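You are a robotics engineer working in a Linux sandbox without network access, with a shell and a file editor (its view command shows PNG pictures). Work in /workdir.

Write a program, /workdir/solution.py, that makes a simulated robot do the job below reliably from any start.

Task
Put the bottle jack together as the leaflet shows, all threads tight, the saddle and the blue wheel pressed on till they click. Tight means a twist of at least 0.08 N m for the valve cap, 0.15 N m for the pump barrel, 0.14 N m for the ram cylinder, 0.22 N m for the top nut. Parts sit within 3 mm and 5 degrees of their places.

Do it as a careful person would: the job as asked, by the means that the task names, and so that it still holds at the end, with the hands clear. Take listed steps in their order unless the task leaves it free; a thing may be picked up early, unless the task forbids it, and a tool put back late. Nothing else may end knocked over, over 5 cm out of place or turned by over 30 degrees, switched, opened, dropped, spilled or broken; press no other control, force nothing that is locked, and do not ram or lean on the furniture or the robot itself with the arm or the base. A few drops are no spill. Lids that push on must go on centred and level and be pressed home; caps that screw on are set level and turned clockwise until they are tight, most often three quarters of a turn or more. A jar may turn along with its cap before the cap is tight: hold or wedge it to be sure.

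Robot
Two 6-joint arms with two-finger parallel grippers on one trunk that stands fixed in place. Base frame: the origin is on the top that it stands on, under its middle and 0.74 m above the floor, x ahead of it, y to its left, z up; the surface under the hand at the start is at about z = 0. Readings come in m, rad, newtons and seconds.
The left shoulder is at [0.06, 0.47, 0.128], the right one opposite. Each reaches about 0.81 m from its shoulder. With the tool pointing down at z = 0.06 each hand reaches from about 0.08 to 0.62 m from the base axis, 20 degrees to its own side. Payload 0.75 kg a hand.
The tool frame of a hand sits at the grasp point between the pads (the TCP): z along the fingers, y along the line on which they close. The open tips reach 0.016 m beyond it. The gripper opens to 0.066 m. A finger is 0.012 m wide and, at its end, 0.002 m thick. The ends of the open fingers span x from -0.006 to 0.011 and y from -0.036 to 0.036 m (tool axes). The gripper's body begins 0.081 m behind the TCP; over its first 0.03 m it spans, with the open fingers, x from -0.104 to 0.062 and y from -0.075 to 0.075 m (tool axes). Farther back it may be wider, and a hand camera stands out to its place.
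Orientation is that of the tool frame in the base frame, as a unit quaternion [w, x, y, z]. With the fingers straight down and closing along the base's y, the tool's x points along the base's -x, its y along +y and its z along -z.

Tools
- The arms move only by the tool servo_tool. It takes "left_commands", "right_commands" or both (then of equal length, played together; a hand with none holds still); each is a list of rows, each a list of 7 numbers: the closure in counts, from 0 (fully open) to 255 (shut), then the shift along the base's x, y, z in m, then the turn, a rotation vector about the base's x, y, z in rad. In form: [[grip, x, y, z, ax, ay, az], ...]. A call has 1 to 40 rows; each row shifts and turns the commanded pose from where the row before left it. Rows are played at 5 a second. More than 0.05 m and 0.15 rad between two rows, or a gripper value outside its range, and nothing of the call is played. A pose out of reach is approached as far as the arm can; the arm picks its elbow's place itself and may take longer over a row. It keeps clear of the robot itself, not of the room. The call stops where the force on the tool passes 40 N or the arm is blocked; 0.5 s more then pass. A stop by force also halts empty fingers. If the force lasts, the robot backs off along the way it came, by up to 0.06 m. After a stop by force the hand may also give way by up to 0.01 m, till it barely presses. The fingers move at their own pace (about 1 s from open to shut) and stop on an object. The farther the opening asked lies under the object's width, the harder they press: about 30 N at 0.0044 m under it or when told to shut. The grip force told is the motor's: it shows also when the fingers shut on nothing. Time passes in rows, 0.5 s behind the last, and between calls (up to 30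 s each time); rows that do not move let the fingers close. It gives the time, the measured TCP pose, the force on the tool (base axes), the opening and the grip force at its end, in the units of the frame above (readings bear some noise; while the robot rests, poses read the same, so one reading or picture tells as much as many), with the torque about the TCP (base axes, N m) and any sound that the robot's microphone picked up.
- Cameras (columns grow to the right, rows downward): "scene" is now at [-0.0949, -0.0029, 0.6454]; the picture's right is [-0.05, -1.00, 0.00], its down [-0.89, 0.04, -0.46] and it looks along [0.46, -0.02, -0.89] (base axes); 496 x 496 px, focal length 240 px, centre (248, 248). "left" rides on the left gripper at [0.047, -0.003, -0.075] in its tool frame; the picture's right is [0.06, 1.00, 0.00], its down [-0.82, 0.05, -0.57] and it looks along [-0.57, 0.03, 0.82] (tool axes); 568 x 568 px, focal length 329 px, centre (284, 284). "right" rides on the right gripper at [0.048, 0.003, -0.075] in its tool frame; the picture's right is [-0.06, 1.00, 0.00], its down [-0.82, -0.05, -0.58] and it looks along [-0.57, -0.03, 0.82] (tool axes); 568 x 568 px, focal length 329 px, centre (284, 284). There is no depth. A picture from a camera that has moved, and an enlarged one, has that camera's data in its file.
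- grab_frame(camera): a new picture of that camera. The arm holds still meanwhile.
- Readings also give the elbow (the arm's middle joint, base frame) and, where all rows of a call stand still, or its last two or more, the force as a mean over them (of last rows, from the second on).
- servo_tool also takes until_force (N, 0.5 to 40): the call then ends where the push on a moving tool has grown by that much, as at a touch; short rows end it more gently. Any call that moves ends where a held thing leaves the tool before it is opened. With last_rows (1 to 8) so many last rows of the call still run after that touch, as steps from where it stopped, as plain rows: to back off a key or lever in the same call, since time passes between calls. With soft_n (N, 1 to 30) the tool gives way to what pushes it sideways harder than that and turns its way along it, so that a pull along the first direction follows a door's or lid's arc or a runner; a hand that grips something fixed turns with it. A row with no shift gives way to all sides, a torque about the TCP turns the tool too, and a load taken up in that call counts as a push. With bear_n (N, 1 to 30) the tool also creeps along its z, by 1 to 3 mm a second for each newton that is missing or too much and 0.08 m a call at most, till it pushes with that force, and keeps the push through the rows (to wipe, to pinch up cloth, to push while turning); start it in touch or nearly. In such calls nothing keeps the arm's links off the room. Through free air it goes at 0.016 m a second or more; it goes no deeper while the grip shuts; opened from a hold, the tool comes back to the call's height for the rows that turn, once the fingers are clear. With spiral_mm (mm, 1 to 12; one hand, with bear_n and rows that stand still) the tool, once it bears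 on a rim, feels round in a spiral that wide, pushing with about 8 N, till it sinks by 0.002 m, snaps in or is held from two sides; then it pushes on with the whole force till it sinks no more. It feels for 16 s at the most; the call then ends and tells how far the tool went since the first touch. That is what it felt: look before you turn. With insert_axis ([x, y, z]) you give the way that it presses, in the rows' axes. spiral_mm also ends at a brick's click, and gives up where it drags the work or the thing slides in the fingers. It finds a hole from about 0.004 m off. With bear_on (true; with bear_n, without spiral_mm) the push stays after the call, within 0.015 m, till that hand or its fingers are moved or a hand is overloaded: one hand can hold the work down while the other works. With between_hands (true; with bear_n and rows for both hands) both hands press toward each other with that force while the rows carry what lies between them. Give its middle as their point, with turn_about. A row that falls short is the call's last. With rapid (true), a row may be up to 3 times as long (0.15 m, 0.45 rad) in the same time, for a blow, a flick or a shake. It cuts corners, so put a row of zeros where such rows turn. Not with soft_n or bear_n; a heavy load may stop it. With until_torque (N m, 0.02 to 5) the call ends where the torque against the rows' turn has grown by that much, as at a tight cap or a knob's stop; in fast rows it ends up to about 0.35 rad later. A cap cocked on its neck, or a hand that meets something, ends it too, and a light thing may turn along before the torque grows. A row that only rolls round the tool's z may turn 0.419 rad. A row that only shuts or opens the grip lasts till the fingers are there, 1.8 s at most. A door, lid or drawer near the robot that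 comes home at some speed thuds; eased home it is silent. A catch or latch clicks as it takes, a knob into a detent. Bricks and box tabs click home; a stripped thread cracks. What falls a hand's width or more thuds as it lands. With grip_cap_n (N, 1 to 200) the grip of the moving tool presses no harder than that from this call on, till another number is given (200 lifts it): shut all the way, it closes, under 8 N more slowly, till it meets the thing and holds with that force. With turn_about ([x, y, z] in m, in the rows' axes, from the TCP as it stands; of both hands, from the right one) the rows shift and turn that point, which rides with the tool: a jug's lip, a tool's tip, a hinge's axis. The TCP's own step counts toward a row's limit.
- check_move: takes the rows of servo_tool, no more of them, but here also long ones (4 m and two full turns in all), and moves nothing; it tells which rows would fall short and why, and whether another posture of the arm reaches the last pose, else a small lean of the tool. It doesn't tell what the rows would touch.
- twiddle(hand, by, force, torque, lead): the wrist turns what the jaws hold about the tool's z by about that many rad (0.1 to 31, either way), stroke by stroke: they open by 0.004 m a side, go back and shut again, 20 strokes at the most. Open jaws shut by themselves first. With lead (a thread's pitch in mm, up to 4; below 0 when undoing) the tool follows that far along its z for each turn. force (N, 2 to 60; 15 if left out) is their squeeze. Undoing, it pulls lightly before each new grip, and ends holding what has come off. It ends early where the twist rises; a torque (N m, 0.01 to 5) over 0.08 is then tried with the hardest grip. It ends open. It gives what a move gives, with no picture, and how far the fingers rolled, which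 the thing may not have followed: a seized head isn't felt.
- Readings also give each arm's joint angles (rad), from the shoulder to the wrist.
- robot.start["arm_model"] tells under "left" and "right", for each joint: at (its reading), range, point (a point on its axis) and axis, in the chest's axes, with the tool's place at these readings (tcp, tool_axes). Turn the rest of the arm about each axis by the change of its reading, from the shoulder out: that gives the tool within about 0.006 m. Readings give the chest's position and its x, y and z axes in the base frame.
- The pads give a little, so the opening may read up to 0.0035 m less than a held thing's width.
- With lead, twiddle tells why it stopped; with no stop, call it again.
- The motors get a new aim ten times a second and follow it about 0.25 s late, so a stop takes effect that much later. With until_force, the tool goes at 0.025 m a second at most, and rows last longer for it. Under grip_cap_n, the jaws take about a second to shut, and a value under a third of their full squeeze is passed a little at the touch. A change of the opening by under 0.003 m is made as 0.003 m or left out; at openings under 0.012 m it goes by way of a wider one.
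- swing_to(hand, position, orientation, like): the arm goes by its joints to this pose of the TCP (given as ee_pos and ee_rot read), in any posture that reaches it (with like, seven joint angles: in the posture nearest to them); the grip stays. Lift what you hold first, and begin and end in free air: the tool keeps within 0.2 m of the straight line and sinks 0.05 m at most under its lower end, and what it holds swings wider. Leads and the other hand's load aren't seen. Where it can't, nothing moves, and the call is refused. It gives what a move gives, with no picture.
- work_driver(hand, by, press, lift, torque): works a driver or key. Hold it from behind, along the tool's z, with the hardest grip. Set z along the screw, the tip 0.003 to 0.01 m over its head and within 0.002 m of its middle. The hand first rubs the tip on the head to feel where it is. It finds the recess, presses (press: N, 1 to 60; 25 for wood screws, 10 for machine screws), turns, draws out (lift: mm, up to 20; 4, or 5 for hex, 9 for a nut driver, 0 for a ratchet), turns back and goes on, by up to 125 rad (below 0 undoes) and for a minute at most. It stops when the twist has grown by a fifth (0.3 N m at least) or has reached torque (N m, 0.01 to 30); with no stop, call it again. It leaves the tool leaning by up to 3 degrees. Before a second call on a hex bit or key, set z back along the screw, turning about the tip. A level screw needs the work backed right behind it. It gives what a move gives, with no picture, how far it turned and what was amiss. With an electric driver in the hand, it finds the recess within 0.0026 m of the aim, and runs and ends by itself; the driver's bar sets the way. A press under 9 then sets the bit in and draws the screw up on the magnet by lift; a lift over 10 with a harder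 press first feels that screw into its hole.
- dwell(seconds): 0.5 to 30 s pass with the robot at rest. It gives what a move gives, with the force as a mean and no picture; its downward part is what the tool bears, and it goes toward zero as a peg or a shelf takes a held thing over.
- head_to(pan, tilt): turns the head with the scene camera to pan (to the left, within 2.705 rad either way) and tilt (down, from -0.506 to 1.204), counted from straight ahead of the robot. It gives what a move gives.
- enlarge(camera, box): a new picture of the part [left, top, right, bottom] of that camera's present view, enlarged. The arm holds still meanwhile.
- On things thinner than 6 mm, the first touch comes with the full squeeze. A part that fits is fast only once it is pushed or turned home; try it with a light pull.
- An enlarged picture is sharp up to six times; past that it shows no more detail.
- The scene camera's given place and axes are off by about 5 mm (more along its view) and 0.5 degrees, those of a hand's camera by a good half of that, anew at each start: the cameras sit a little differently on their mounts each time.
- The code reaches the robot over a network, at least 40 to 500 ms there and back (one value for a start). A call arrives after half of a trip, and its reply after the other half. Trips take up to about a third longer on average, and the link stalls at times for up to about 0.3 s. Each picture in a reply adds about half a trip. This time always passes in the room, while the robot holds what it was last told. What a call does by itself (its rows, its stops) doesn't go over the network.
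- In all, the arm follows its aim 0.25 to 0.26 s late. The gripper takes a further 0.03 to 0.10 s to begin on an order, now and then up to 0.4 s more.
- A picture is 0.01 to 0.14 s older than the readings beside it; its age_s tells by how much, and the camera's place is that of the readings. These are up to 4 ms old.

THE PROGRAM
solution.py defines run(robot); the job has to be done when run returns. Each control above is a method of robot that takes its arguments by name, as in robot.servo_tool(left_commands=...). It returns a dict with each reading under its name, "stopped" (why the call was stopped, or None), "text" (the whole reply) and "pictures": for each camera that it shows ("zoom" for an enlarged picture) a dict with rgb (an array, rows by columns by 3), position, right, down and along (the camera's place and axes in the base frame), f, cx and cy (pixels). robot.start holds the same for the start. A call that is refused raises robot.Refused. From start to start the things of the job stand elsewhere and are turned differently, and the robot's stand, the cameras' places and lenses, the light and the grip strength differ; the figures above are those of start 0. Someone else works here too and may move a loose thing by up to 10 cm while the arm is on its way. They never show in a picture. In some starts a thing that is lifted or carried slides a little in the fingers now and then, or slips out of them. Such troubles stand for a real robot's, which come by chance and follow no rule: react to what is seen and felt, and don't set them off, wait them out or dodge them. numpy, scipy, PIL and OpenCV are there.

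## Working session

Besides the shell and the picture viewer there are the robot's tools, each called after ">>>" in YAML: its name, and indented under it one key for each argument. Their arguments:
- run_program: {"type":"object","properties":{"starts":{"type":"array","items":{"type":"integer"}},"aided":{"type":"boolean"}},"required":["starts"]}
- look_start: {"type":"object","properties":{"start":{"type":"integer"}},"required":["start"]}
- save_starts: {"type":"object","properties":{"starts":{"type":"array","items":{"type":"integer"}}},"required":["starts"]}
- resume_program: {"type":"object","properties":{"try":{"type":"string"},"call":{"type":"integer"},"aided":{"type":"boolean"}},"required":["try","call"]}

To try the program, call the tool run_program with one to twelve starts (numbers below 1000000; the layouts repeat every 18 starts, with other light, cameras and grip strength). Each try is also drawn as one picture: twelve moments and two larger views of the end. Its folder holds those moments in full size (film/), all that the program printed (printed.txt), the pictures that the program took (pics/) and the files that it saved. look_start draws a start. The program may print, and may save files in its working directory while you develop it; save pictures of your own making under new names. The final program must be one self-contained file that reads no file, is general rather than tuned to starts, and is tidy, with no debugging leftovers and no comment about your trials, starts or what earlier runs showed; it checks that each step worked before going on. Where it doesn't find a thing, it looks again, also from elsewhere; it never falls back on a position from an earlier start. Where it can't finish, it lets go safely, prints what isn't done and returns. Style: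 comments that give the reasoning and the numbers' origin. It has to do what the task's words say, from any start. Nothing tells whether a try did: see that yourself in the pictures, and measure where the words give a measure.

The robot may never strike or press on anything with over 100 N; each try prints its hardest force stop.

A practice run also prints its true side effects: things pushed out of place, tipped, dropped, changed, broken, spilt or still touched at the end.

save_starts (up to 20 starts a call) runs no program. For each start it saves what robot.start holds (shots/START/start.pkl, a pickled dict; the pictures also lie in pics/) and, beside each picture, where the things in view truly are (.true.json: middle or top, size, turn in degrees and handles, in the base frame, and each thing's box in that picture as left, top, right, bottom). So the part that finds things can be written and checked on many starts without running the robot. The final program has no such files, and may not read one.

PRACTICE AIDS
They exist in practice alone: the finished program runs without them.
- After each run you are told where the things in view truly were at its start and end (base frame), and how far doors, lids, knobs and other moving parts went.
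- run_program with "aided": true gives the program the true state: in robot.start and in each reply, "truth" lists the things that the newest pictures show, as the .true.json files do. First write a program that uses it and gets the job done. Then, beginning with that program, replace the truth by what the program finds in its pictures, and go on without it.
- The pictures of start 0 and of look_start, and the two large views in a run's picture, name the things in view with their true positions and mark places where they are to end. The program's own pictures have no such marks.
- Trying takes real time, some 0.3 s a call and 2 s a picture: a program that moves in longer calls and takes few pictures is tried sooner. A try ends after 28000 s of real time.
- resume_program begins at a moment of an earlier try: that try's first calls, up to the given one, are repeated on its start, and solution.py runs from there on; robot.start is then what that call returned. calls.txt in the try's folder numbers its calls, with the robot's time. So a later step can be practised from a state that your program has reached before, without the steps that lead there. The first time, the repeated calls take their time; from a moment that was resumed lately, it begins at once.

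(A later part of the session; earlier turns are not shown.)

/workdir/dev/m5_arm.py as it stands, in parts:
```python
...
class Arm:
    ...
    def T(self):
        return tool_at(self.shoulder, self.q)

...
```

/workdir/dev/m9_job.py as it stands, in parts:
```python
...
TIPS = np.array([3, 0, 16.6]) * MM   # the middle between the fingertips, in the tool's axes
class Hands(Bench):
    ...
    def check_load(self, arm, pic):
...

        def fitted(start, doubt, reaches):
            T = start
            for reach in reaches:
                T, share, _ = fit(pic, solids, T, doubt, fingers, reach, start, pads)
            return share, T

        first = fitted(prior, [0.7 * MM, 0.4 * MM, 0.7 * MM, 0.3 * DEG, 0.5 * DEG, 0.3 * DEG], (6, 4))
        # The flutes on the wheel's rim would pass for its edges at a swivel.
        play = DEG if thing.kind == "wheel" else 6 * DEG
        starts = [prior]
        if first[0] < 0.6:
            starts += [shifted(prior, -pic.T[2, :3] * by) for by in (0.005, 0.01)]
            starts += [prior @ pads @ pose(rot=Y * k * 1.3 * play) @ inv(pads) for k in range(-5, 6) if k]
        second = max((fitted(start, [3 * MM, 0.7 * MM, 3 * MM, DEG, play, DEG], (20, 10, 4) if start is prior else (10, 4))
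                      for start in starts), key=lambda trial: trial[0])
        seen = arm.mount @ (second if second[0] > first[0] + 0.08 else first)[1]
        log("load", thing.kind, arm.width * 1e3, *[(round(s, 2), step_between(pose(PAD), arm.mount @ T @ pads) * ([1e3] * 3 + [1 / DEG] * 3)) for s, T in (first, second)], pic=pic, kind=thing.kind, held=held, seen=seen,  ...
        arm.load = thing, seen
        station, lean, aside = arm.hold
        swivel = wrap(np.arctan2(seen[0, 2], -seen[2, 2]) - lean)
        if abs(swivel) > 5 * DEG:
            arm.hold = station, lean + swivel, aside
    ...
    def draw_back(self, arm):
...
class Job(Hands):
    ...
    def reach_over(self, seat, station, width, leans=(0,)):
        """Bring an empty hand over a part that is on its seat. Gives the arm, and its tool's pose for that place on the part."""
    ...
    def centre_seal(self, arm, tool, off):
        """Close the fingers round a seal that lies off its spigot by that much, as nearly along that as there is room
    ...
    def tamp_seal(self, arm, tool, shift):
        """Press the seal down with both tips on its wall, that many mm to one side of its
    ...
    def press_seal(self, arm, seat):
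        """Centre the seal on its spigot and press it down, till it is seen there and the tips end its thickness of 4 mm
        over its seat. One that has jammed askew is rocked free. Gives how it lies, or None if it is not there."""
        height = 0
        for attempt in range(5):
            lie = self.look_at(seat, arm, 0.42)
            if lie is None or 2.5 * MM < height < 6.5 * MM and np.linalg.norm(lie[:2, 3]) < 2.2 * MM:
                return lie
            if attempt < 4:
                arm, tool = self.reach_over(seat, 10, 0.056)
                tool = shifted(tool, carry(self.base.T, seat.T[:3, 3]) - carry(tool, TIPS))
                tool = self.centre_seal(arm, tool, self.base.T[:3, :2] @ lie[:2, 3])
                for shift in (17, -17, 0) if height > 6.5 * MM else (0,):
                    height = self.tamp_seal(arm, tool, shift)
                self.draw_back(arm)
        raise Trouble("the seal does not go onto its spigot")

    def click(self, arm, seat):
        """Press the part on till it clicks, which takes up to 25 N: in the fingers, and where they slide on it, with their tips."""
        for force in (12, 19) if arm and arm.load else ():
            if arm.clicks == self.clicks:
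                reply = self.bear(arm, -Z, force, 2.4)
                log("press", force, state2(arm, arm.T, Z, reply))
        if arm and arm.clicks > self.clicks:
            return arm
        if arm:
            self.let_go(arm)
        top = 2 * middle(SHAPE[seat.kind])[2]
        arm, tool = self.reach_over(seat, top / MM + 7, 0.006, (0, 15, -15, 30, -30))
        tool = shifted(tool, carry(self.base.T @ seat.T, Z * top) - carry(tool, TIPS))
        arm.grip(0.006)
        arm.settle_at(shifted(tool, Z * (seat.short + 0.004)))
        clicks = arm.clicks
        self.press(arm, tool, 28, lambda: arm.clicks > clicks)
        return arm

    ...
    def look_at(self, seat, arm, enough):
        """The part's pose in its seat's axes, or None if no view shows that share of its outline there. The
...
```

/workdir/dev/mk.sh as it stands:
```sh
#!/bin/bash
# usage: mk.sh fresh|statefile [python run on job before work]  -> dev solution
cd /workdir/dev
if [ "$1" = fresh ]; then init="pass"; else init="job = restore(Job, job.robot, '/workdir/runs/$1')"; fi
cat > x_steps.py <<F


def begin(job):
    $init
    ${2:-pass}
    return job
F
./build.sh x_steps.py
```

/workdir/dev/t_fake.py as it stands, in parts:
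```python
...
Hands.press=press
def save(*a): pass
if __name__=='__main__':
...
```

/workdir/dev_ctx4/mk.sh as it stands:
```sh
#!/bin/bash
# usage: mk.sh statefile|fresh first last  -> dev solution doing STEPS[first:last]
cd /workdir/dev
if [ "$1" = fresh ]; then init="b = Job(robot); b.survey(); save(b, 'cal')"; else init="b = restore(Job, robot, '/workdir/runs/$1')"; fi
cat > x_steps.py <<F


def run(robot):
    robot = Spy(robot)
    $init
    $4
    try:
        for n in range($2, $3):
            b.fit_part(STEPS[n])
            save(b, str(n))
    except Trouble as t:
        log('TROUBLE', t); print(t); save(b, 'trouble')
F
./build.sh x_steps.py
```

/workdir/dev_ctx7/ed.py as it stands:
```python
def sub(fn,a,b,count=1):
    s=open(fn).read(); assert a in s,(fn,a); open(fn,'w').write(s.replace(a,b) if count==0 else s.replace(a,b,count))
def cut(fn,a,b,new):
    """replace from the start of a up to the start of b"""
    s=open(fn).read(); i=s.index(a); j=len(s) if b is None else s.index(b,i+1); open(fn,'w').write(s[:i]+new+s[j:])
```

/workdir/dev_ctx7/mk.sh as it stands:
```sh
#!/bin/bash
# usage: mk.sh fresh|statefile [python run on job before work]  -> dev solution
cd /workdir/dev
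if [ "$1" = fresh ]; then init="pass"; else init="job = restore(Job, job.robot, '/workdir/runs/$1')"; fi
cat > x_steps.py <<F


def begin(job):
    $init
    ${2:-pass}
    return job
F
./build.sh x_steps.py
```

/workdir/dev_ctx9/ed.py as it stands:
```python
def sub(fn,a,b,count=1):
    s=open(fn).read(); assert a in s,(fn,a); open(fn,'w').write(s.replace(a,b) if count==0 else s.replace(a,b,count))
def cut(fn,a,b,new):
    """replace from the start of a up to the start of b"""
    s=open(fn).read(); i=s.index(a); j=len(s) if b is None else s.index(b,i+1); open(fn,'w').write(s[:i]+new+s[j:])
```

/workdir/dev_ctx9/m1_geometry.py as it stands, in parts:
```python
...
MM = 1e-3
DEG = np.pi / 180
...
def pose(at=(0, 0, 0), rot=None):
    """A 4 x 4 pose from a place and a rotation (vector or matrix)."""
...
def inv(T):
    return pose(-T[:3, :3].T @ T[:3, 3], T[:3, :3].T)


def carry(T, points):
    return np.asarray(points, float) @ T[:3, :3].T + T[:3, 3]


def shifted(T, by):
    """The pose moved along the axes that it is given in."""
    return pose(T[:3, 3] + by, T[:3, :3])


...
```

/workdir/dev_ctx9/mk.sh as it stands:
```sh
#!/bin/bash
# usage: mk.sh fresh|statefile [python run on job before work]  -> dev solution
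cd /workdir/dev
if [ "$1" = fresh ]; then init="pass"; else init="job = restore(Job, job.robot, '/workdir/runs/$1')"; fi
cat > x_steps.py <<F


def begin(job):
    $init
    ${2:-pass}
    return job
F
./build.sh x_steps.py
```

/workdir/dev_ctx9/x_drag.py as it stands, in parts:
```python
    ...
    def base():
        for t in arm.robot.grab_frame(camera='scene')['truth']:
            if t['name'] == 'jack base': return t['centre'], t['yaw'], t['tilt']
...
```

```bash
cd /workdir/dev; export OMP_NUM_THREADS=1; cat > /tmp/e3.py <<'EOF'
from ed import sub, cut
f='m9_job.py'
cut(f,'''        # The flutes on the wheel's rim''','''        second = max(''','''        # The flutes on the wheel's rim would pass for its edges at a swivel.
        play, swivels = (DEG, ()) if thing.kind == "wheel" else (6 * DEG, np.r_[-40:0:8, 8:41:8] * DEG)
        starts = [prior]
        if first[0] < 0.6:
            starts += [shifted(prior, -pic.T[2, :3] * by) for by in (0.005, 0.01)]
            starts += [prior @ pads @ pose(rot=Y * swivel) @ inv(pads) for swivel in swivels]
''')
cut(f,'''        height = 0
        for attempt in range(5):''','''    def click(self''','''        lie, height = self.look_at(seat, arm, 0.44), 0
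        for _ in range(4):
            if lie is None:
                break
            arm, tool = self.reach_over(seat, 10, 0.056)
            tool = shifted(tool, carry(self.base.T, seat.T[:3, 3]) - carry(tool, TIPS))
            tool = self.centre_seal(arm, tool, self.base.T[:3, :2] @ lie[:2, 3])
            for shift in (17, -17, 0) if height > 6.5 * MM else (0,):
                height = self.tamp_seal(arm, tool, shift)
            self.draw_back(arm)
            lie = self.look_at(seat, arm, 0.4)
            if lie is not None and 2.5 * MM < height < 6.5 * MM and np.linalg.norm(lie[:2, 3]) < 2.2 * MM:
                return lie
        return None

''')
sub(f,"Gives how it lies, or None if it is not there.","Gives how it lies, or None if it is not home.")
EOF
python3 - < /tmp/e3.py; V=1 python3 t_fake.py 043_start54/state_17.pkl 2>&1 | cut -c1-150 | head -60
```

```text
plan handle 0.1259865231683062 right tilts [0, 0] to [ 150.  -232.5   11. ] cam [-0.55  0.84] hold (95, -1.5707963267948966, 0)
at hold [-1.09 -2.04 -4.49  5.77 -7.23 -0.03]
gripped 22.0 [-1.09 -2.04 -4.49  5.77 -7.23 -0.03]
travel right True 1 38
put left 5.7 side [0.82 2.12 0.  ] tilt [ 0.06 -0.5   0.07] F [0 0 0] w 22.0 
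let go [ 150.93 -132.43   32.02] [0 0 0]
plan handle 1.1777963202758197 left tilts [30, 30] to [121.72  89.23  93.  ] cam [ 0.87 -0.  ] hold (95, 1.0471975511965976, 0)
at hold [-2.82 -0.97 -3.2  -0.35 -4.97  2.09]
gripped 22.0 [-2.82 -0.97 -3.2  -0.35 -4.97  2.09]
travel left True 1 127
advance left 58.2 side [-2.85 -4.33  3.99] tilt [ 0.87 -0.   -0.25] F [0 0 0] w 22.0 
advance left 55.7 side [-1.01 -1.54  0.66] tilt [0.61 0.17 0.13] F [0 0 0] w 22.0 
advance left 53.0 side [-1.99 -3.02  2.79] tilt [ 0.6   0.03 -0.11] F [0 0 0] w 22.0 
advance left 50.7 side [-1.07 -1.63  0.82] tilt [0.62 0.14 0.14] F [0 0 0] w 22.0 
advance left 46.7 side [-2.39 -3.64  2.85] tilt [ 0.72  0.04 -0.04] F [0 0 0] w 22.0 
advance left 44.4 side [-0.82 -1.25  0.97] tilt [0.52 0.11 0.1 ] F [0 0 0] w 22.0 
advance left 41.6 side [-2.22 -3.38  2.7 ] tilt [ 0.66  0.04 -0.08] F [0 0 0] w 22.0 
advance left 40.6 side [-0.51 -0.78  1.31] tilt [ 0.46  0.09 -0.03] F [0 0 0] w 22.0 
trim left 41.1 side [-1.86 -2.84  2.36] tilt [ 0.55  0.04 -0.09] F [0 0 0] w 22.0 
trim left 41.6 side [-0.54 -0.83  1.63] tilt [ 0.5   0.08 -0.05] F [0 0 0] w 22.0 
trim left 42.1 side [-1.84 -2.81  2.31] tilt [ 0.55  0.05 -0.1 ] F [0 0 0] w 22.0 
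trim left 42.7 side [-0.53 -0.8   1.6 ] tilt [ 0.5   0.08 -0.04] F [0 0 0] w 22.0 
advance left 39.9 side [-2.51 -3.82  2.61] tilt [ 0.77  0.06 -0.04] F [0 0 0] w 22.0 
advance left 37.4 side [-0.61 -0.93  1.14] tilt [0.43 0.08 0.09] F [0 0 0] w 22.0 
advance left 35.2 side [-2.23 -3.39  2.57] tilt [ 0.67  0.05 -0.11] F [0 0 0] w 22.0 
bear left 0.3 side [-1.96 -2.98  2.04] tilt [ 0.51  0.17 -0.03] F [0 0 0] w 22.0 
bear left 0.0 side [-1.95 -2.98  2.03] tilt [ 0.51  0.17 -0.03] F [0 0 0] w 22.0 
let go [ 38.64 140.14 109.17] [0 0 0]
handle 75 6.9
Traceback (most recent call last):
  File "/workdir/dev/t_fake.py", line 67, in <module>
    arm,tool=job.fetch(seat); job.set_down(arm); print('set down',kind,job.loose[-1].T[:3,3])
             ~~~~~~~~~^^^^^^
  File "/workdir/dev/m9_job.py", line 310, in fetch
    raise Trouble("the %s is not to be seen" % seat.kind)
lib.Trouble: the washer is not to be seen
```

```bash
cd /workdir/dev; export OMP_NUM_THREADS=1; sed -i 's/^def save(\*a): pass/def save(*a): pass\nSTICTION[:]=0/' t_fake.py; sed -i 's/^def save(\*a): pass/import lib\nlib.save=lambda *a:None/' t_fake.py; python3 t_fake.py 043_start54/state_0.pkl 2>&1 | cut -c1-150 | head -60
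```

```text
valve 23 1.3
cap 53 1.9
cap 53 1.7
washer 23 2.6
barrel 65 9.2
seal 63 4.3
cylinder 67 4.5
ram 24 4.1
tank 34 1.7
seal 71 3.4
nut 54 1.1
wheel 42 9.2
saddle 26 0.8
spring 23 1.9
plunger 26 2.1
lever 29 6.6
pin 39 6.8
handle 41 7.3
set down washer [0.36 0.11 0.02]
set down seal [0.37 0.17 0.02]
set down ram [ 0.15 -0.1   0.  ]
left None
```

```bash
cd /workdir/dev; ./mk.sh fresh
```

```text
built
```

>>> run_program:
  starts: [73,75,76,77,79,80,83,84,85,86,87,88]
  aided: true

```text
start 73: the program ran to its end; ended at 2990 s after 2067 calls; force stops 0; side effects: none; picture: runs/044_start73/film.png
truly, at the start (base frame, m): jack base middle [0.19, -0.024, 0.051], turned 96.0 degrees; check valve middle [0.307, 0.163, 0.012], turned 97.0 degrees; copper washer middle [0.385, 0.112, 0.017], turned -98.0 degrees; return spring middle [0.384, -0.291, 0.01], turned 3.0 degrees; pump plunger middle [0.312, 0.041, 0.021], turned -65.0 degrees; tank seal middle [0.421, 0.246, 0.019], turned -98.0 degrees; tank seal middle [0.41, 0.167, 0.019], turned -98.0 degrees; jack ram middle [0.374, -0.226, 0.073], turned -73.0 degrees; oil tank middle [0.518, 0.218, 0.045], turned -39.0 degrees; pump lever middle [0.187, -0.329, 0.009], turned -3.0 degrees; pivot pin middle [0.519, -0.312, 0.01], turned 174.0 degrees; jack handle middle [0.38, -0.408, 0.011], turned -109.0 degrees; valve cap middle [0.236, 0.172, 0.013], turned -68.0 degrees; valve cap middle [0.235, 0.257, 0.013], turned 49.0 degrees; pump barrel middle [0.306, -0.064, 0.013], turned -119.0 degrees; ram cylinder middle [0.446, 0.366, 0.015], turned 14.0 degrees
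truly, at the end (base frame, m): jack base middle [0.182, -0.027, 0.051], turned 99.0 degrees; copper washer middle [0.172, 0.037, 0.019], turned -52.0 degrees; pump plunger middle [0.172, 0.037, 0.062], turned 83.0 degrees; tank seal middle [0.186, -0.054, 0.111], turned 10.0 degrees; tank seal middle [0.187, -0.053, 0.02], turned 83.0 degrees; jack ram middle [0.187, -0.053, 0.091], turned -40.0 degrees; oil tank middle [0.186, -0.054, 0.068], turned -88.0 degrees; pump lever middle [0.171, 0.039, 0.092], turned 100.0 degrees; pivot pin middle [0.188, -0.003, 0.093], turned 99.0 degrees; jack handle middle [0.154, 0.136, 0.085], turned 100.0 degrees; valve cap middle [0.165, -0.098, 0.036], turned 142.0 degrees; valve cap middle [0.222, -0.089, 0.036], turned 16.0 degrees; pump barrel middle [0.172, 0.037, 0.041], turned 94.0 degrees; top nut middle [0.187, -0.054, 0.127], turned -98.0 degrees; jack saddle middle [0.187, -0.053, 0.163], turned -6.0 degrees; release wheel middle [0.206, 0.032, 0.032], turned 112.0 degrees
Trouble with the washer: the washer does not go in.
Trouble with the washer: the washer has swivelled in the fingers.
Trouble with the barrel: the barrel slipped out of the fingers.
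Trouble with the ram: the ram slipped out of the fingers.
Trouble with the pin: the base is not where it was.
The jack is put together.

start 75: the program ran to its end; ended at 3203 s after 2549 calls; force stops 0; side effects: none; picture: runs/044_start75/film.png
truly, at the start (base frame, m): jack base middle [0.279, 0.058, 0.051], turned -90.0 degrees; check valve middle [0.366, 0.176, 0.012], turned -30.0 degrees; copper washer middle [0.428, 0.322, 0.017], turned -96.0 degrees; return spring middle [0.36, -0.166, 0.01], turned -20.0 degrees; pump plunger middle [0.474, 0.128, 0.021], turned -127.0 degrees; tank seal middle [0.461, 0.458, 0.019], turned -96.0 degrees; tank seal middle [0.452, 0.378, 0.019], turned -96.0 degrees; jack ram middle [0.52, -0.152, 0.073], turned -67.0 degrees; oil tank middle [0.351, 0.475, 0.045], turned -175.0 degrees; pump lever middle [0.332, -0.095, 0.009], turned -26.0 degrees; pivot pin middle [0.462, 0.024, 0.01], turned 169.0 degrees; jack handle middle [0.338, -0.255, 0.011], turned 33.0 degrees; valve cap middle [0.312, 0.394, 0.013], turned 166.0 degrees; valve cap middle [0.265, 0.199, 0.013], turned 84.0 degrees; pump barrel middle [0.449, -0.07, 0.013], turned -138.0 degrees; ram cylinder middle [0.118, 0.239, 0.015], turned 104.0 degrees
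truly, at the end (base frame, m): jack base middle [0.279, 0.06, 0.051], turned -90.0 degrees; copper washer middle [0.279, -0.004, 0.019], turned 26.0 degrees; return spring middle [0.279, -0.005, 0.066], turned 12.0 degrees; pump plunger middle [0.279, -0.005, 0.062], turned -157.0 degrees; tank seal middle [0.279, 0.087, 0.111], turned -98.0 degrees; tank seal middle [0.28, 0.086, 0.02], turned -88.0 degrees; oil tank middle [0.279, 0.088, 0.068], turned 95.0 degrees; pump lever middle [0.28, -0.007, 0.092], turned -90.0 degrees; pivot pin middle [0.27, 0.038, 0.093], turned -90.0 degrees; jack handle middle [0.28, -0.105, 0.086], turned -90.0 degrees; valve cap middle [0.25, 0.127, 0.036], turned 65.0 degrees; valve cap middle [0.308, 0.127, 0.036], turned 72.0 degrees; pump barrel middle [0.279, -0.005, 0.041], turned -50.0 degrees; top nut middle [0.279, 0.087, 0.127], turned -166.0 degrees; jack saddle middle [0.279, 0.087, 0.163], turned -25.0 degrees; release wheel middle [0.246, 0.005, 0.032], turned 78.0 degrees
Trouble with the cap: the fingers did not close on the cap.
Trouble with the ram: the ram does not go in.
Trouble with the seal: the seal is not on its seat.
Trouble with the seal: the seal is not on its seat.
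Trouble with the seal: the seal is not on its seat.
Trouble with the seal: the left arm was stopped in row 1 (left hand): the held thing left the tool; the commanded pose is now the measured one.
The jack is put together.

start 76: the program ran to its end; ended at 3077 s after 1967 calls; force stops 0; side effects: none; picture: runs/044_start76/film.png
truly, at the start (base frame, m): jack base middle [0.335, 0.009, 0.051], turned -90.0 degrees; check valve middle [0.424, -0.074, 0.012], turned 31.0 degrees; copper washer middle [0.434, 0.185, 0.017], turned -88.0 degrees; return spring middle [0.249, 0.111, 0.01], turned 23.0 degrees; pump plunger middle [0.312, 0.159, 0.021], turned -134.0 degrees; tank seal middle [0.446, 0.324, 0.019], turned -88.0 degrees; tank seal middle [0.449, 0.244, 0.019], turned -88.0 degrees; jack ram middle [0.574, -0.246, 0.073], turned -87.0 degrees; oil tank middle [0.335, 0.387, 0.045], turned 43.0 degrees; pump lever middle [0.208, -0.072, 0.009], turned 162.0 degrees; pivot pin middle [0.436, -0.226, 0.01], turned -168.0 degrees; jack handle middle [0.289, -0.213, 0.011], turned 18.0 degrees; valve cap middle [0.305, 0.222, 0.013], turned -92.0 degrees; valve cap middle [0.255, 0.216, 0.013], turned -3.0 degrees; pump barrel middle [0.148, -0.221, 0.013], turned 62.0 degrees; ram cylinder middle [0.104, 0.283, 0.015], turned -167.0 degrees
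truly, at the end (base frame, m): jack base middle [0.335, 0.062, 0.051], turned -88.0 degrees; copper washer middle [0.337, -0.003, 0.019], turned 89.0 degrees; return spring middle [0.338, -0.004, 0.066], turned 98.0 degrees; pump plunger middle [0.338, -0.003, 0.062], turned -162.0 degrees; tank seal middle [0.334, 0.088, 0.111], turned 18.0 degrees; tank seal middle [0.334, 0.088, 0.02], turned -84.0 degrees; oil tank middle [0.334, 0.089, 0.068], turned 0.0 degrees; pump lever middle [0.339, -0.005, 0.092], turned -87.0 degrees; pivot pin middle [0.327, 0.039, 0.093], turned -88.0 degrees; jack handle middle [0.344, -0.103, 0.085], turned -87.0 degrees; valve cap middle [0.361, 0.13, 0.036], turned 85.0 degrees; valve cap middle [0.303, 0.127, 0.036], turned 64.0 degrees; pump barrel middle [0.338, -0.003, 0.041], turned -67.0 degrees; top nut middle [0.334, 0.089, 0.127], turned 139.0 degrees; jack saddle middle [0.334, 0.089, 0.163], turned -57.0 degrees; release wheel middle [0.304, 0.005, 0.032], turned 77.0 degrees
Trouble with the cap: the fingers did not close on the cap.
Trouble with the washer: the washer does not go in.
Trouble with the washer: the washer has swivelled in the fingers.
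Trouble with the seal: the left arm was stopped in row 2 (left hand): the held thing left the tool; the commanded pose is now the measured one.
Trouble with the plunger: the plunger does not go in.
Trouble with the plunger: the plunger does not go in.
The jack is put together.

start 77: the program ran to its end; ended at 435 s after 183 calls; force stops 0; side effects: none; picture: runs/044_start77/film.png
truly, at the start (base frame, m): jack base middle [0.159, -0.023, 0.051], turned 139.0 degrees; check valve middle [0.28, -0.22, 0.012], turned -93.0 degrees; return spring middle [0.12, -0.236, 0.01], turned -45.0 degrees; pump plunger middle [0.339, 0.049, 0.021], turned 72.0 degrees; tank seal middle [0.42, 0.307, 0.019], turned -90.0 degrees; tank seal middle [0.42, 0.227, 0.019], turned -90.0 degrees; jack ram middle [0.423, -0.257, 0.073], turned -87.0 degrees; oil tank middle [0.409, 0.059, 0.045], turned -22.0 degrees; pump lever middle [0.312, -0.273, 0.009], turned 24.0 degrees; pivot pin middle [0.112, -0.298, 0.01], turned -85.0 degrees; jack handle middle [0.38, -0.395, 0.011], turned -161.0 degrees; valve cap middle [0.284, 0.167, 0.013], turned 159.0 degrees; valve cap middle [0.471, 0.435, 0.013], turned -178.0 degrees; pump barrel middle [0.326, -0.189, 0.013], turned 92.0 degrees; ram cylinder middle [0.349, -0.061, 0.015], turned -130.0 degrees; top nut middle [0.042, 0.182, 0.013], turned 19.0 degrees
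truly, at the end (base frame, m): jack base middle [0.189, 0.052, 0.051], turned 141.0 degrees; check valve middle [0.28, -0.22, 0.012], turned -93.0 degrees; check valve middle [0.172, -0.031, 0.006], turned 125.0 degrees; copper washer middle [0.402, 0.169, 0.017], turned -90.0 degrees; return spring middle [0.12, -0.236, 0.01], turned -45.0 degrees; pump plunger middle [0.339, 0.049, 0.021], turned 72.0 degrees; tank seal middle [0.42, 0.307, 0.019], turned -90.0 degrees; tank seal middle [0.42, 0.227, 0.019], turned -90.0 degrees; jack ram middle [0.423, -0.257, 0.073], turned -87.0 degrees; oil tank middle [0.409, 0.059, 0.045], turned -22.0 degrees; pump lever middle [0.312, -0.273, 0.009], turned 24.0 degrees; pivot pin middle [0.112, -0.298, 0.01], turned -85.0 degrees; jack handle middle [0.38, -0.395, 0.011], turned -161.0 degrees; valve cap middle [0.284, 0.167, 0.013], turned 159.0 degrees; valve cap middle [0.471, 0.435, 0.013], turned -178.0 degrees; pump barrel middle [0.326, -0.189, 0.013], turned 92.0 degrees
Trouble with the valve: the valve has swivelled in the fingers.
Trouble with the valve: the valve slipped out of the fingers.
Trouble with the valve: there is no way to bring the valve to its place.
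Trouble with the valve: there is no way to bring the valve to its place.
Trouble with the valve: there is no way to bring the valve to its place.
Trouble with the valve: there is no way to bring the valve to its place.
Stopped, as there is no way to bring the valve to its place. Not fitted: valve, valve, cap, cap, washer, barrel, seal, cylinder, ram, tank, seal, nut, wheel, saddle, spring, plunger, lever, pin, handle.

start 79: the program ran to its end; ended at 2703 s after 1793 calls; force stops 0; side effects: none; picture: runs/044_start79/film.png
truly, at the start (base frame, m): jack base middle [0.235, 0.009, 0.051], turned -90.0 degrees; check valve middle [0.208, -0.243, 0.012], turned -177.0 degrees; copper washer middle [0.343, 0.158, 0.017], turned -91.0 degrees; return spring middle [0.441, -0.229, 0.01], turned -162.0 degrees; pump plunger middle [0.328, -0.07, 0.021], turned 6.0 degrees; tank seal middle [0.363, 0.296, 0.019], turned -91.0 degrees; tank seal middle [0.362, 0.216, 0.019], turned -91.0 degrees; jack ram middle [0.393, -0.21, 0.073], turned -112.0 degrees; oil tank middle [0.473, 0.281, 0.045], turned -148.0 degrees; pump lever middle [0.36, 0.039, 0.009], turned 16.0 degrees; pivot pin middle [0.327, -0.153, 0.01], turned 114.0 degrees; jack handle middle [0.075, -0.26, 0.011], turned -167.0 degrees; valve cap middle [0.17, 0.351, 0.013], turned 36.0 degrees; valve cap middle [0.254, 0.422, 0.013], turned -14.0 degrees; pump barrel middle [0.105, -0.063, 0.013], turned 46.0 degrees; ram cylinder middle [0.189, 0.236, 0.015], turned -14.0 degrees
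truly, at the end (base frame, m): jack base middle [0.233, 0.099, 0.051], turned -102.0 degrees; copper washer middle [0.219, 0.035, 0.019], turned 32.0 degrees; pump plunger middle [0.219, 0.036, 0.062], turned 54.0 degrees; oil tank middle [0.238, 0.125, 0.068], turned -176.0 degrees; pump lever middle [0.214, 0.021, 0.091], turned -104.0 degrees; pivot pin middle [0.423, -0.045, 0.01], turned 99.0 degrees; jack handle middle [0.075, -0.26, 0.011], turned -167.0 degrees; valve cap middle [0.218, 0.17, 0.036], turned -44.0 degrees; pump barrel middle [0.219, 0.035, 0.041], turned -35.0 degrees; top nut middle [0.238, 0.125, 0.127], turned -61.0 degrees; jack saddle middle [0.239, 0.124, 0.163], turned 167.0 degrees; release wheel middle [0.189, 0.052, 0.032], turned 119.0 degrees; parts board middle [0.361, 0.214, 0.015], turned -91.0 degrees; red rag middle [0.231, 0.752, 0.012], its own corners [[0.307, 0.845, 0.001], [0.165, 0.843, 0.001], [0.145, 0.676, 0.001], [0.301, 0.678, 0.002]], 48% lying open; rag tin middle [0.455, 0.75, 0.03], turned -90.0 degrees
Trouble with the pin: the pin slipped out of the fingers.
Trouble with the pin: there is no way to bring the pin to its place.
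Trouble with the pin: there is no way to bring the pin to its place.
Trouble with the pin: there is no way to bring the pin to its place.
Trouble with the pin: there is no way to bring the pin to its place.
Trouble with the pin: there is no way to bring the pin to its place.
Stopped, as there is no way to bring the pin to its place. Not fitted: pin, handle.

start 80: the program ran to its end; ended at 3542 s after 2229 calls; force stops 0; side effects: none; picture: runs/044_start80/film.png
truly, at the start (base frame, m): jack base middle [0.232, 0.176, 0.051], turned -25.0 degrees; check valve middle [0.235, 0.065, 0.012], turned -167.0 degrees; copper washer middle [0.411, 0.25, 0.017], turned -90.0 degrees; return spring middle [0.306, -0.182, 0.01], turned -114.0 degrees; pump plunger middle [0.244, 0.374, 0.021], turned 22.0 degrees; tank seal middle [0.428, 0.388, 0.019], turned -90.0 degrees; tank seal middle [0.428, 0.308, 0.019], turned -90.0 degrees; jack ram middle [0.346, -0.099, 0.073], turned -79.0 degrees; oil tank middle [0.373, 0.018, 0.045], turned 125.0 degrees; pump lever middle [0.155, -0.064, 0.009], turned -150.0 degrees; pivot pin middle [0.397, -0.07, 0.01], turned 3.0 degrees; jack handle middle [0.296, -0.292, 0.011], turned -143.0 degrees; valve cap middle [0.44, -0.008, 0.013], turned -85.0 degrees; valve cap middle [0.026, 0.189, 0.013], turned -56.0 degrees; pump barrel middle [0.16, -0.205, 0.013], turned -72.0 degrees; ram cylinder middle [0.539, 0.385, 0.015], turned 125.0 degrees
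truly, at the end (base frame, m): jack base middle [0.234, 0.176, 0.051], turned -27.0 degrees; copper washer middle [0.291, 0.147, 0.019], turned 93.0 degrees; return spring middle [0.306, -0.182, 0.01], turned -114.0 degrees; pump plunger middle [0.244, 0.374, 0.021], turned 22.0 degrees; tank seal middle [0.208, 0.182, 0.112], turned 91.0 degrees; tank seal middle [0.21, 0.187, 0.021], turned -38.0 degrees; jack ram middle [0.21, 0.187, 0.091], turned -33.0 degrees; oil tank middle [0.21, 0.188, 0.068], turned 104.0 degrees; pump lever middle [0.155, -0.064, 0.009], turned -150.0 degrees; pivot pin middle [0.397, -0.07, 0.01], turned 3.0 degrees; jack handle middle [0.296, -0.292, 0.011], turned -143.0 degrees; valve cap middle [0.161, 0.18, 0.036], turned -95.0 degrees; valve cap middle [0.187, 0.232, 0.036], turned 101.0 degrees; pump barrel middle [0.292, 0.146, 0.041], turned -49.0 degrees; ram cylinder middle [0.21, 0.188, 0.076], turned 91.0 degrees; top nut middle [0.318, 0.407, 0.013], turned -159.0 degrees
Trouble with the cap: the fingers did not close on the cap.
Trouble with the cylinder: the cylinder slipped out of the fingers.
Trouble with the seal: the seal is not on its seat.
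Trouble with the seal: the seal is not on its seat.
Trouble with the seal: the seal is not on its seat.
Trouble with the seal: the seal is not on its seat.
Trouble with the seal: the seal is not on its seat.
Trouble with the seal: the seal is not on its seat.
Stopped, as the seal is not on its seat. Not fitted: seal, nut, wheel, saddle, spring, plunger, lever, pin, handle.

start 83: the program ran to its end; ended at 3109 s after 2594 calls; force stops 0; side effects: none; picture: runs/044_start83/film.png
truly, at the start (base frame, m): jack base middle [0.346, 0.018, 0.051], turned -93.0 degrees; check valve middle [0.441, -0.096, 0.012], turned -74.0 degrees; check valve middle [0.248, 0.071, 0.012], turned -131.0 degrees; copper washer middle [0.443, 0.172, 0.017], turned -90.0 degrees; return spring middle [0.453, -0.036, 0.01], turned -107.0 degrees; pump plunger middle [0.494, 0.042, 0.021], turned -60.0 degrees; tank seal middle [0.461, 0.31, 0.019], turned -90.0 degrees; tank seal middle [0.461, 0.23, 0.019], turned -90.0 degrees; jack ram middle [0.426, -0.158, 0.073], turned -120.0 degrees; oil tank middle [0.188, 0.01, 0.045], turned -52.0 degrees; pump lever middle [0.108, -0.283, 0.009], turned 34.0 degrees; pivot pin middle [0.322, -0.221, 0.01], turned 20.0 degrees; jack handle middle [0.424, -0.255, 0.011], turned -42.0 degrees; valve cap middle [0.381, 0.316, 0.013], turned 138.0 degrees; valve cap middle [0.343, 0.229, 0.013], turned 34.0 degrees; pump barrel middle [0.428, -0.362, 0.013], turned -70.0 degrees
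truly, at the end (base frame, m): jack base middle [0.347, 0.073, 0.051], turned -90.0 degrees; copper washer middle [0.347, 0.008, 0.019], turned 60.0 degrees; return spring middle [0.453, -0.036, 0.01], turned -107.0 degrees; pump plunger middle [0.494, 0.042, 0.021], turned -60.0 degrees; tank seal middle [0.352, 0.102, 0.113], turned 139.0 degrees; tank seal middle [0.348, 0.1, 0.021], turned -86.0 degrees; jack ram middle [0.347, 0.1, 0.091], turned -62.0 degrees; oil tank middle [0.347, 0.099, 0.068], turned -28.0 degrees; pump lever middle [0.108, -0.283, 0.009], turned 34.0 degrees; pivot pin middle [0.322, -0.221, 0.01], turned 20.0 degrees; jack handle middle [0.424, -0.255, 0.011], turned -42.0 degrees; valve cap middle [0.318, 0.14, 0.036], turned 172.0 degrees; valve cap middle [0.376, 0.14, 0.036], turned 36.0 degrees; pump barrel middle [0.347, 0.008, 0.041], turned -64.0 degrees; ram cylinder middle [0.347, 0.1, 0.076], turned 122.0 degrees; top nut middle [0.233, 0.27, 0.013], turned -102.0 degrees
Trouble with the barrel: the fingers did not close on the barrel.
Trouble with the seal: the seal is not on its seat.
Trouble with the seal: the seal is not on its seat.
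Trouble with the seal: the seal is not on its seat.
Trouble with the seal: the seal is not on its seat.
Trouble with the seal: the seal is not on its seat.
Trouble with the seal: the seal is not on its seat.
Stopped, as the seal is not on its seat. Not fitted: seal, nut, wheel, saddle, spring, plunger, lever, pin, handle.

start 84: the program ran to its end; ended at 3454 s after 2516 calls; force stops 1, the hardest at 75 N; side effects: none; picture: runs/044_start84/film.png
truly, at the start (base frame, m): jack base middle [0.13, -0.142, 0.051], turned -91.0 degrees; check valve middle [0.283, -0.239, 0.012], turned -14.0 degrees; check valve middle [0.505, 0.196, 0.012], turned -83.0 degrees; return spring middle [0.501, -0.331, 0.01], turned -165.0 degrees; pump plunger middle [0.171, 0.159, 0.021], turned 16.0 degrees; tank seal middle [0.421, 0.24, 0.019], turned -90.0 degrees; tank seal middle [0.421, 0.16, 0.019], turned -90.0 degrees; jack ram middle [0.449, -0.299, 0.073], turned -97.0 degrees; oil tank middle [0.065, 0.155, 0.045], turned 96.0 degrees; pump lever middle [0.282, -0.471, 0.009], turned -33.0 degrees; pivot pin middle [0.413, -0.123, 0.01], turned 74.0 degrees; jack handle middle [0.376, -0.281, 0.011], turned 114.0 degrees; valve cap middle [0.339, -0.001, 0.013], turned -99.0 degrees; valve cap middle [0.29, 0.339, 0.013], turned -1.0 degrees; pump barrel middle [0.231, 0.115, 0.013], turned -176.0 degrees; ram cylinder middle [0.269, -0.103, 0.015], turned 14.0 degrees
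truly, at the end (base frame, m): jack base middle [0.197, 0.012, 0.051], turned -48.0 degrees; copper washer middle [0.241, -0.035, 0.019], turned 104.0 degrees; return spring middle [0.501, -0.331, 0.01], turned -165.0 degrees; pump plunger middle [0.171, 0.159, 0.021], turned 16.0 degrees; tank seal middle [0.175, 0.037, 0.113], turned -150.0 degrees; tank seal middle [0.179, 0.031, 0.021], turned -51.0 degrees; jack ram middle [0.178, 0.033, 0.091], turned 88.0 degrees; oil tank middle [0.18, 0.032, 0.068], turned 122.0 degrees; pump lever middle [0.282, -0.471, 0.009], turned -33.0 degrees; pivot pin middle [0.413, -0.123, 0.01], turned 74.0 degrees; jack handle middle [0.376, -0.281, 0.011], turned 114.0 degrees; valve cap middle [0.174, 0.082, 0.036], turned -52.0 degrees; valve cap middle [0.131, 0.042, 0.036], turned 41.0 degrees; pump barrel middle [0.241, -0.036, 0.041], turned 22.0 degrees; ram cylinder middle [0.179, 0.032, 0.076], turned -1.0 degrees; top nut middle [0.333, 0.107, 0.013], turned -169.0 degrees
Trouble with the cap: the base is not where it was.
Trouble with the seal: the left arm was stopped in row 2 (left hand): the force on the tool passed its limit at 75 N (the readings are from after the stop); the commanded pose is now the measured one.
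Trouble with the seal: the seal is not on its seat.
Trouble with the seal: the seal is not on its seat.
Trouble with the seal: the seal is not on its seat.
Trouble with the seal: the seal is not on its seat.
Trouble with the seal: the seal is not on its seat.
Stopped, as the seal is not on its seat. Not fitted: seal, nut, wheel, saddle, spring, plunger, lever, pin, handle.

start 85: the program ran to its end; ended at 1502 s after 917 calls; force stops 0; side effects: none; picture: runs/044_start85/film.png
truly, at the start (base frame, m): jack base middle [0.331, 0.073, 0.051], turned -1.0 degrees; check valve middle [0.403, -0.019, 0.012], turned -26.0 degrees; copper washer middle [0.458, 0.224, 0.017], turned -89.0 degrees; return spring middle [0.251, -0.034, 0.01], turned -46.0 degrees; pump plunger middle [0.395, 0.21, 0.021], turned 41.0 degrees; tank seal middle [0.473, 0.362, 0.019], turned -89.0 degrees; tank seal middle [0.475, 0.282, 0.019], turned -89.0 degrees; jack ram middle [0.385, -0.143, 0.073], turned -71.0 degrees; oil tank middle [0.181, 0.094, 0.045], turned -148.0 degrees; pump lever middle [0.295, -0.173, 0.009], turned -141.0 degrees; pivot pin middle [0.404, -0.296, 0.01], turned 144.0 degrees; jack handle middle [0.492, -0.215, 0.011], turned 92.0 degrees; valve cap middle [0.291, 0.328, 0.013], turned -133.0 degrees; valve cap middle [0.134, 0.344, 0.013], turned -80.0 degrees; pump barrel middle [0.073, -0.065, 0.013], turned 173.0 degrees; ram cylinder middle [0.495, 0.077, 0.015], turned 70.0 degrees
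truly, at the end (base frame, m): jack base middle [0.317, 0.11, 0.051], turned -55.0 degrees; check valve middle [0.124, 0.349, 0.006], turned 121.0 degrees; copper washer middle [0.354, 0.057, 0.019], turned 6.0 degrees; return spring middle [0.251, -0.034, 0.01], turned -46.0 degrees; pump plunger middle [0.395, 0.21, 0.021], turned 41.0 degrees; tank seal middle [0.473, 0.362, 0.019], turned -88.0 degrees; tank seal middle [0.476, 0.282, 0.019], turned -88.0 degrees; jack ram middle [0.385, -0.143, 0.073], turned -71.0 degrees; oil tank middle [0.181, 0.094, 0.045], turned -148.0 degrees; pump lever middle [0.295, -0.173, 0.009], turned -141.0 degrees; pivot pin middle [0.404, -0.296, 0.01], turned 144.0 degrees; jack handle middle [0.492, -0.215, 0.011], turned 92.0 degrees; valve cap middle [0.302, 0.182, 0.036], turned -138.0 degrees; valve cap middle [0.255, 0.149, 0.036], turned -144.0 degrees; pump barrel middle [0.176, -0.276, 0.013], turned 180.0 degrees; ram cylinder middle [0.495, 0.077, 0.015], turned 70.0 degrees
Trouble with the valve: the valve has swivelled in the fingers.
Trouble with the cap: the fingers did not close on the cap.
Trouble with the cap: the cap does not go in.
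Trouble with the washer: the washer does not go in.
Trouble with the washer: the washer has swivelled in the fingers.
Trouble with the barrel: the fingers did not close on the barrel.
Trouble with the barrel: the fingers did not close on the barrel.
Trouble with the barrel: the fingers did not close on the barrel.
Trouble with the barrel: the fingers did not close on the barrel.
Trouble with the barrel: the fingers did not close on the barrel.
Trouble with the barrel: the fingers did not close on the barrel.
Stopped, as the fingers did not close on the barrel. Not fitted: barrel, seal, cylinder, ram, tank, seal, nut, wheel, saddle, spring, plunger, lever, pin, handle.

start 86: the program ran to its end; ended at 2119 s after 1542 calls; force stops 0; side effects: none; picture: runs/044_start86/film.png
truly, at the start (base frame, m): jack base middle [0.267, 0.086, 0.051], turned -111.0 degrees; check valve middle [0.449, 0.051, 0.012], turned -115.0 degrees; copper washer middle [0.4, 0.214, 0.017], turned -94.0 degrees; return spring middle [0.144, -0.248, 0.01], turned 48.0 degrees; pump plunger middle [0.166, 0.277, 0.021], turned 81.0 degrees; tank seal middle [0.427, 0.35, 0.019], turned -94.0 degrees; tank seal middle [0.422, 0.27, 0.019], turned -94.0 degrees; jack ram middle [0.498, -0.241, 0.073], turned -68.0 degrees; oil tank middle [0.135, 0.184, 0.045], turned 157.0 degrees; pump lever middle [0.017, -0.28, 0.009], turned -3.0 degrees; pivot pin middle [0.036, -0.1, 0.01], turned 165.0 degrees; jack handle middle [0.292, -0.109, 0.011], turned -18.0 degrees; valve cap middle [0.329, 0.355, 0.013], turned -170.0 degrees; valve cap middle [0.129, 0.337, 0.013], turned -4.0 degrees; pump barrel middle [0.256, -0.203, 0.013], turned -27.0 degrees; ram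 cylinder middle [0.443, 0.004, 0.015], turned -138.0 degrees
truly, at the end (base frame, m): jack base middle [0.265, 0.093, 0.051], turned -109.0 degrees; copper washer middle [0.244, 0.031, 0.019], turned 6.0 degrees; return spring middle [0.144, -0.248, 0.01], turned 48.0 degrees; pump plunger middle [0.166, 0.277, 0.021], turned 81.0 degrees; tank seal middle [0.275, 0.118, 0.111], turned -64.0 degrees; jack ram middle [0.274, 0.119, 0.091], turned 15.0 degrees; oil tank middle [0.273, 0.118, 0.068], turned 147.0 degrees; pump lever middle [0.017, -0.28, 0.009], turned -3.0 degrees; pivot pin middle [0.036, -0.1, 0.01], turned 165.0 degrees; jack handle middle [0.292, -0.109, 0.011], turned -18.0 degrees; valve cap middle [0.314, 0.147, 0.036], turned 154.0 degrees; valve cap middle [0.259, 0.166, 0.036], turned 26.0 degrees; pump barrel middle [0.244, 0.031, 0.041], turned -74.0 degrees; ram cylinder middle [0.273, 0.118, 0.076], turned 36.0 degrees; top nut middle [0.273, 0.118, 0.127], turned 171.0 degrees; jack saddle middle [0.319, -0.303, 0.008], turned 175.0 degrees
Trouble with the saddle: the fingers did not close on the saddle.
Trouble with the saddle: there is no way to bring the saddle to its place.
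Trouble with the saddle: there is no way to bring the saddle to its place.
Trouble with the saddle: there is no way to bring the saddle to its place.
Trouble with the saddle: there is no way to bring the saddle to its place.
Trouble with the saddle: there is no way to bring the saddle to its place.
Stopped, as there is no way to bring the saddle to its place. Not fitted: saddle, spring, plunger, lever, pin, handle.

start 87: the program ran to its end; ended at 3156 s after 2150 calls; force stops 0; side effects: none; picture: runs/044_start87/film.png
truly, at the start (base frame, m): jack base middle [0.46, 0.094, 0.051], turned 98.0 degrees; check valve middle [0.407, 0.213, 0.012], turned 1.0 degrees; copper washer middle [0.428, 0.315, 0.017], turned -99.0 degrees; return spring middle [0.143, 0.026, 0.01], turned 79.0 degrees; pump plunger middle [0.303, 0.153, 0.021], turned -31.0 degrees; tank seal middle [0.468, 0.449, 0.019], turned -99.0 degrees; tank seal middle [0.455, 0.37, 0.019], turned -99.0 degrees; jack ram middle [0.501, -0.204, 0.073], turned -91.0 degrees; oil tank middle [0.321, 0.233, 0.045], turned -29.0 degrees; pump lever middle [0.287, -0.199, 0.009], turned -154.0 degrees; pivot pin middle [0.118, -0.299, 0.01], turned 22.0 degrees; jack handle middle [0.427, -0.314, 0.011], turned 157.0 degrees; valve cap middle [0.347, 0.534, 0.013], turned 167.0 degrees; valve cap middle [0.197, 0.339, 0.013], turned 98.0 degrees; pump barrel middle [0.308, -0.047, 0.013], turned -9.0 degrees; ram cylinder middle [0.348, 0.049, 0.015], turned -108.0 degrees
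truly, at the end (base frame, m): jack base middle [0.326, 0.148, 0.051], turned 95.0 degrees; copper washer middle [0.32, 0.214, 0.019], turned -174.0 degrees; return spring middle [0.321, 0.213, 0.066], turned -107.0 degrees; pump plunger middle [0.32, 0.214, 0.062], turned 134.0 degrees; tank seal middle [0.328, 0.121, 0.111], turned -133.0 degrees; tank seal middle [0.329, 0.12, 0.02], turned 3.0 degrees; jack ram middle [0.328, 0.121, 0.091], turned -19.0 degrees; oil tank middle [0.329, 0.121, 0.068], turned -72.0 degrees; pump lever middle [0.321, 0.216, 0.092], turned 94.0 degrees; pivot pin middle [0.333, 0.172, 0.093], turned 95.0 degrees; jack handle middle [0.314, 0.313, 0.086], turned 94.0 degrees; valve cap middle [0.36, 0.084, 0.036], turned 99.0 degrees; valve cap middle [0.302, 0.079, 0.036], turned -23.0 degrees; pump barrel middle [0.321, 0.213, 0.041], turned 145.0 degrees; top nut middle [0.328, 0.122, 0.127], turned 19.0 degrees; jack saddle middle [0.328, 0.121, 0.163], turned -172.0 degrees
Trouble with the washer: the washer does not go in.
Trouble with the washer: the washer does not go in.
Trouble with the seal: the left arm was stopped in row 2 (left hand): the held thing left the tool; the commanded pose is now the measured one.
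Trouble with the plunger: the plunger does not go in.
The jack is put together.

start 88: the program ran to its end; ended at 3652 s after 2891 calls; force stops 0; side effects: none; picture: runs/044_start88/film.png
truly, at the start (base frame, m): jack base middle [0.406, 0.014, 0.051], turned 22.0 degrees; check valve middle [0.437, -0.181, 0.012], turned -50.0 degrees; copper washer middle [0.452, 0.169, 0.017], turned -90.0 degrees; return spring middle [0.292, -0.358, 0.01], turned -100.0 degrees; pump plunger middle [0.359, 0.137, 0.021], turned -60.0 degrees; tank seal middle [0.47, 0.307, 0.019], turned -90.0 degrees; tank seal middle [0.47, 0.227, 0.019], turned -90.0 degrees; jack ram middle [0.442, -0.237, 0.073], turned -65.0 degrees; oil tank middle [0.402, 0.441, 0.045], turned 175.0 degrees; pump lever middle [0.279, -0.17, 0.009], turned -71.0 degrees; pivot pin middle [0.101, -0.36, 0.01], turned 89.0 degrees; jack handle middle [0.473, -0.353, 0.011], turned -156.0 degrees; valve cap middle [0.284, 0.371, 0.013], turned -92.0 degrees; valve cap middle [0.287, 0.169, 0.013], turned -147.0 degrees; pump barrel middle [0.203, -0.02, 0.013], turned -141.0 degrees; ram cylinder middle [0.178, 0.158, 0.015], turned -106.0 degrees
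truly, at the end (base frame, m): jack base middle [0.272, 0.046, 0.051], turned -81.0 degrees; return spring middle [0.292, -0.358, 0.01], turned -100.0 degrees; pump plunger middle [0.359, 0.137, 0.021], turned -60.0 degrees; tank seal middle [0.273, 0.074, 0.112], turned -66.0 degrees; tank seal middle [0.268, 0.072, 0.021], turned -77.0 degrees; jack ram middle [0.282, 0.168, 0.023], turned 99.0 degrees; oil tank middle [0.267, 0.073, 0.068], turned -140.0 degrees; pump lever middle [0.279, -0.17, 0.009], turned -71.0 degrees; pivot pin middle [0.101, -0.36, 0.01], turned 89.0 degrees; jack handle middle [0.473, -0.353, 0.011], turned -156.0 degrees; valve cap middle [0.232, 0.108, 0.036], turned -162.0 degrees; valve cap middle [0.29, 0.117, 0.036], turned -161.0 degrees; pump barrel middle [0.282, -0.018, 0.041], turned 132.0 degrees; ram cylinder middle [0.267, 0.073, 0.076], turned 114.0 degrees; top nut middle [0.359, 0.264, 0.013], turned 100.0 degrees; jack saddle middle [0.376, -0.114, 0.008], turned 151.0 degrees
Trouble with the cylinder: the fingers did not close on the cylinder.
Trouble with the cylinder: the cylinder slipped out of the fingers.
Trouble with the tank: the tank does not go in.
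Trouble with the tank: the tank is not where it was.
Trouble with the tank: the tank slipped out of the fingers.
Trouble with the tank: the tank does not go in.
Trouble with the tank: the base is not where it was.
Trouble with the seal: the seal is not on its seat.
Trouble with the seal: the seal is not on its seat.
Trouble with the seal: the seal is not on its seat.
Trouble with the seal: the seal is not on its seat.
Trouble with the seal: the seal is not on its seat.
Trouble with the seal: the seal is not on its seat.
Stopped, as the seal is not on its seat. Not fitted: seal, nut, wheel, saddle, spring, plunger, lever, pin, handle.
```

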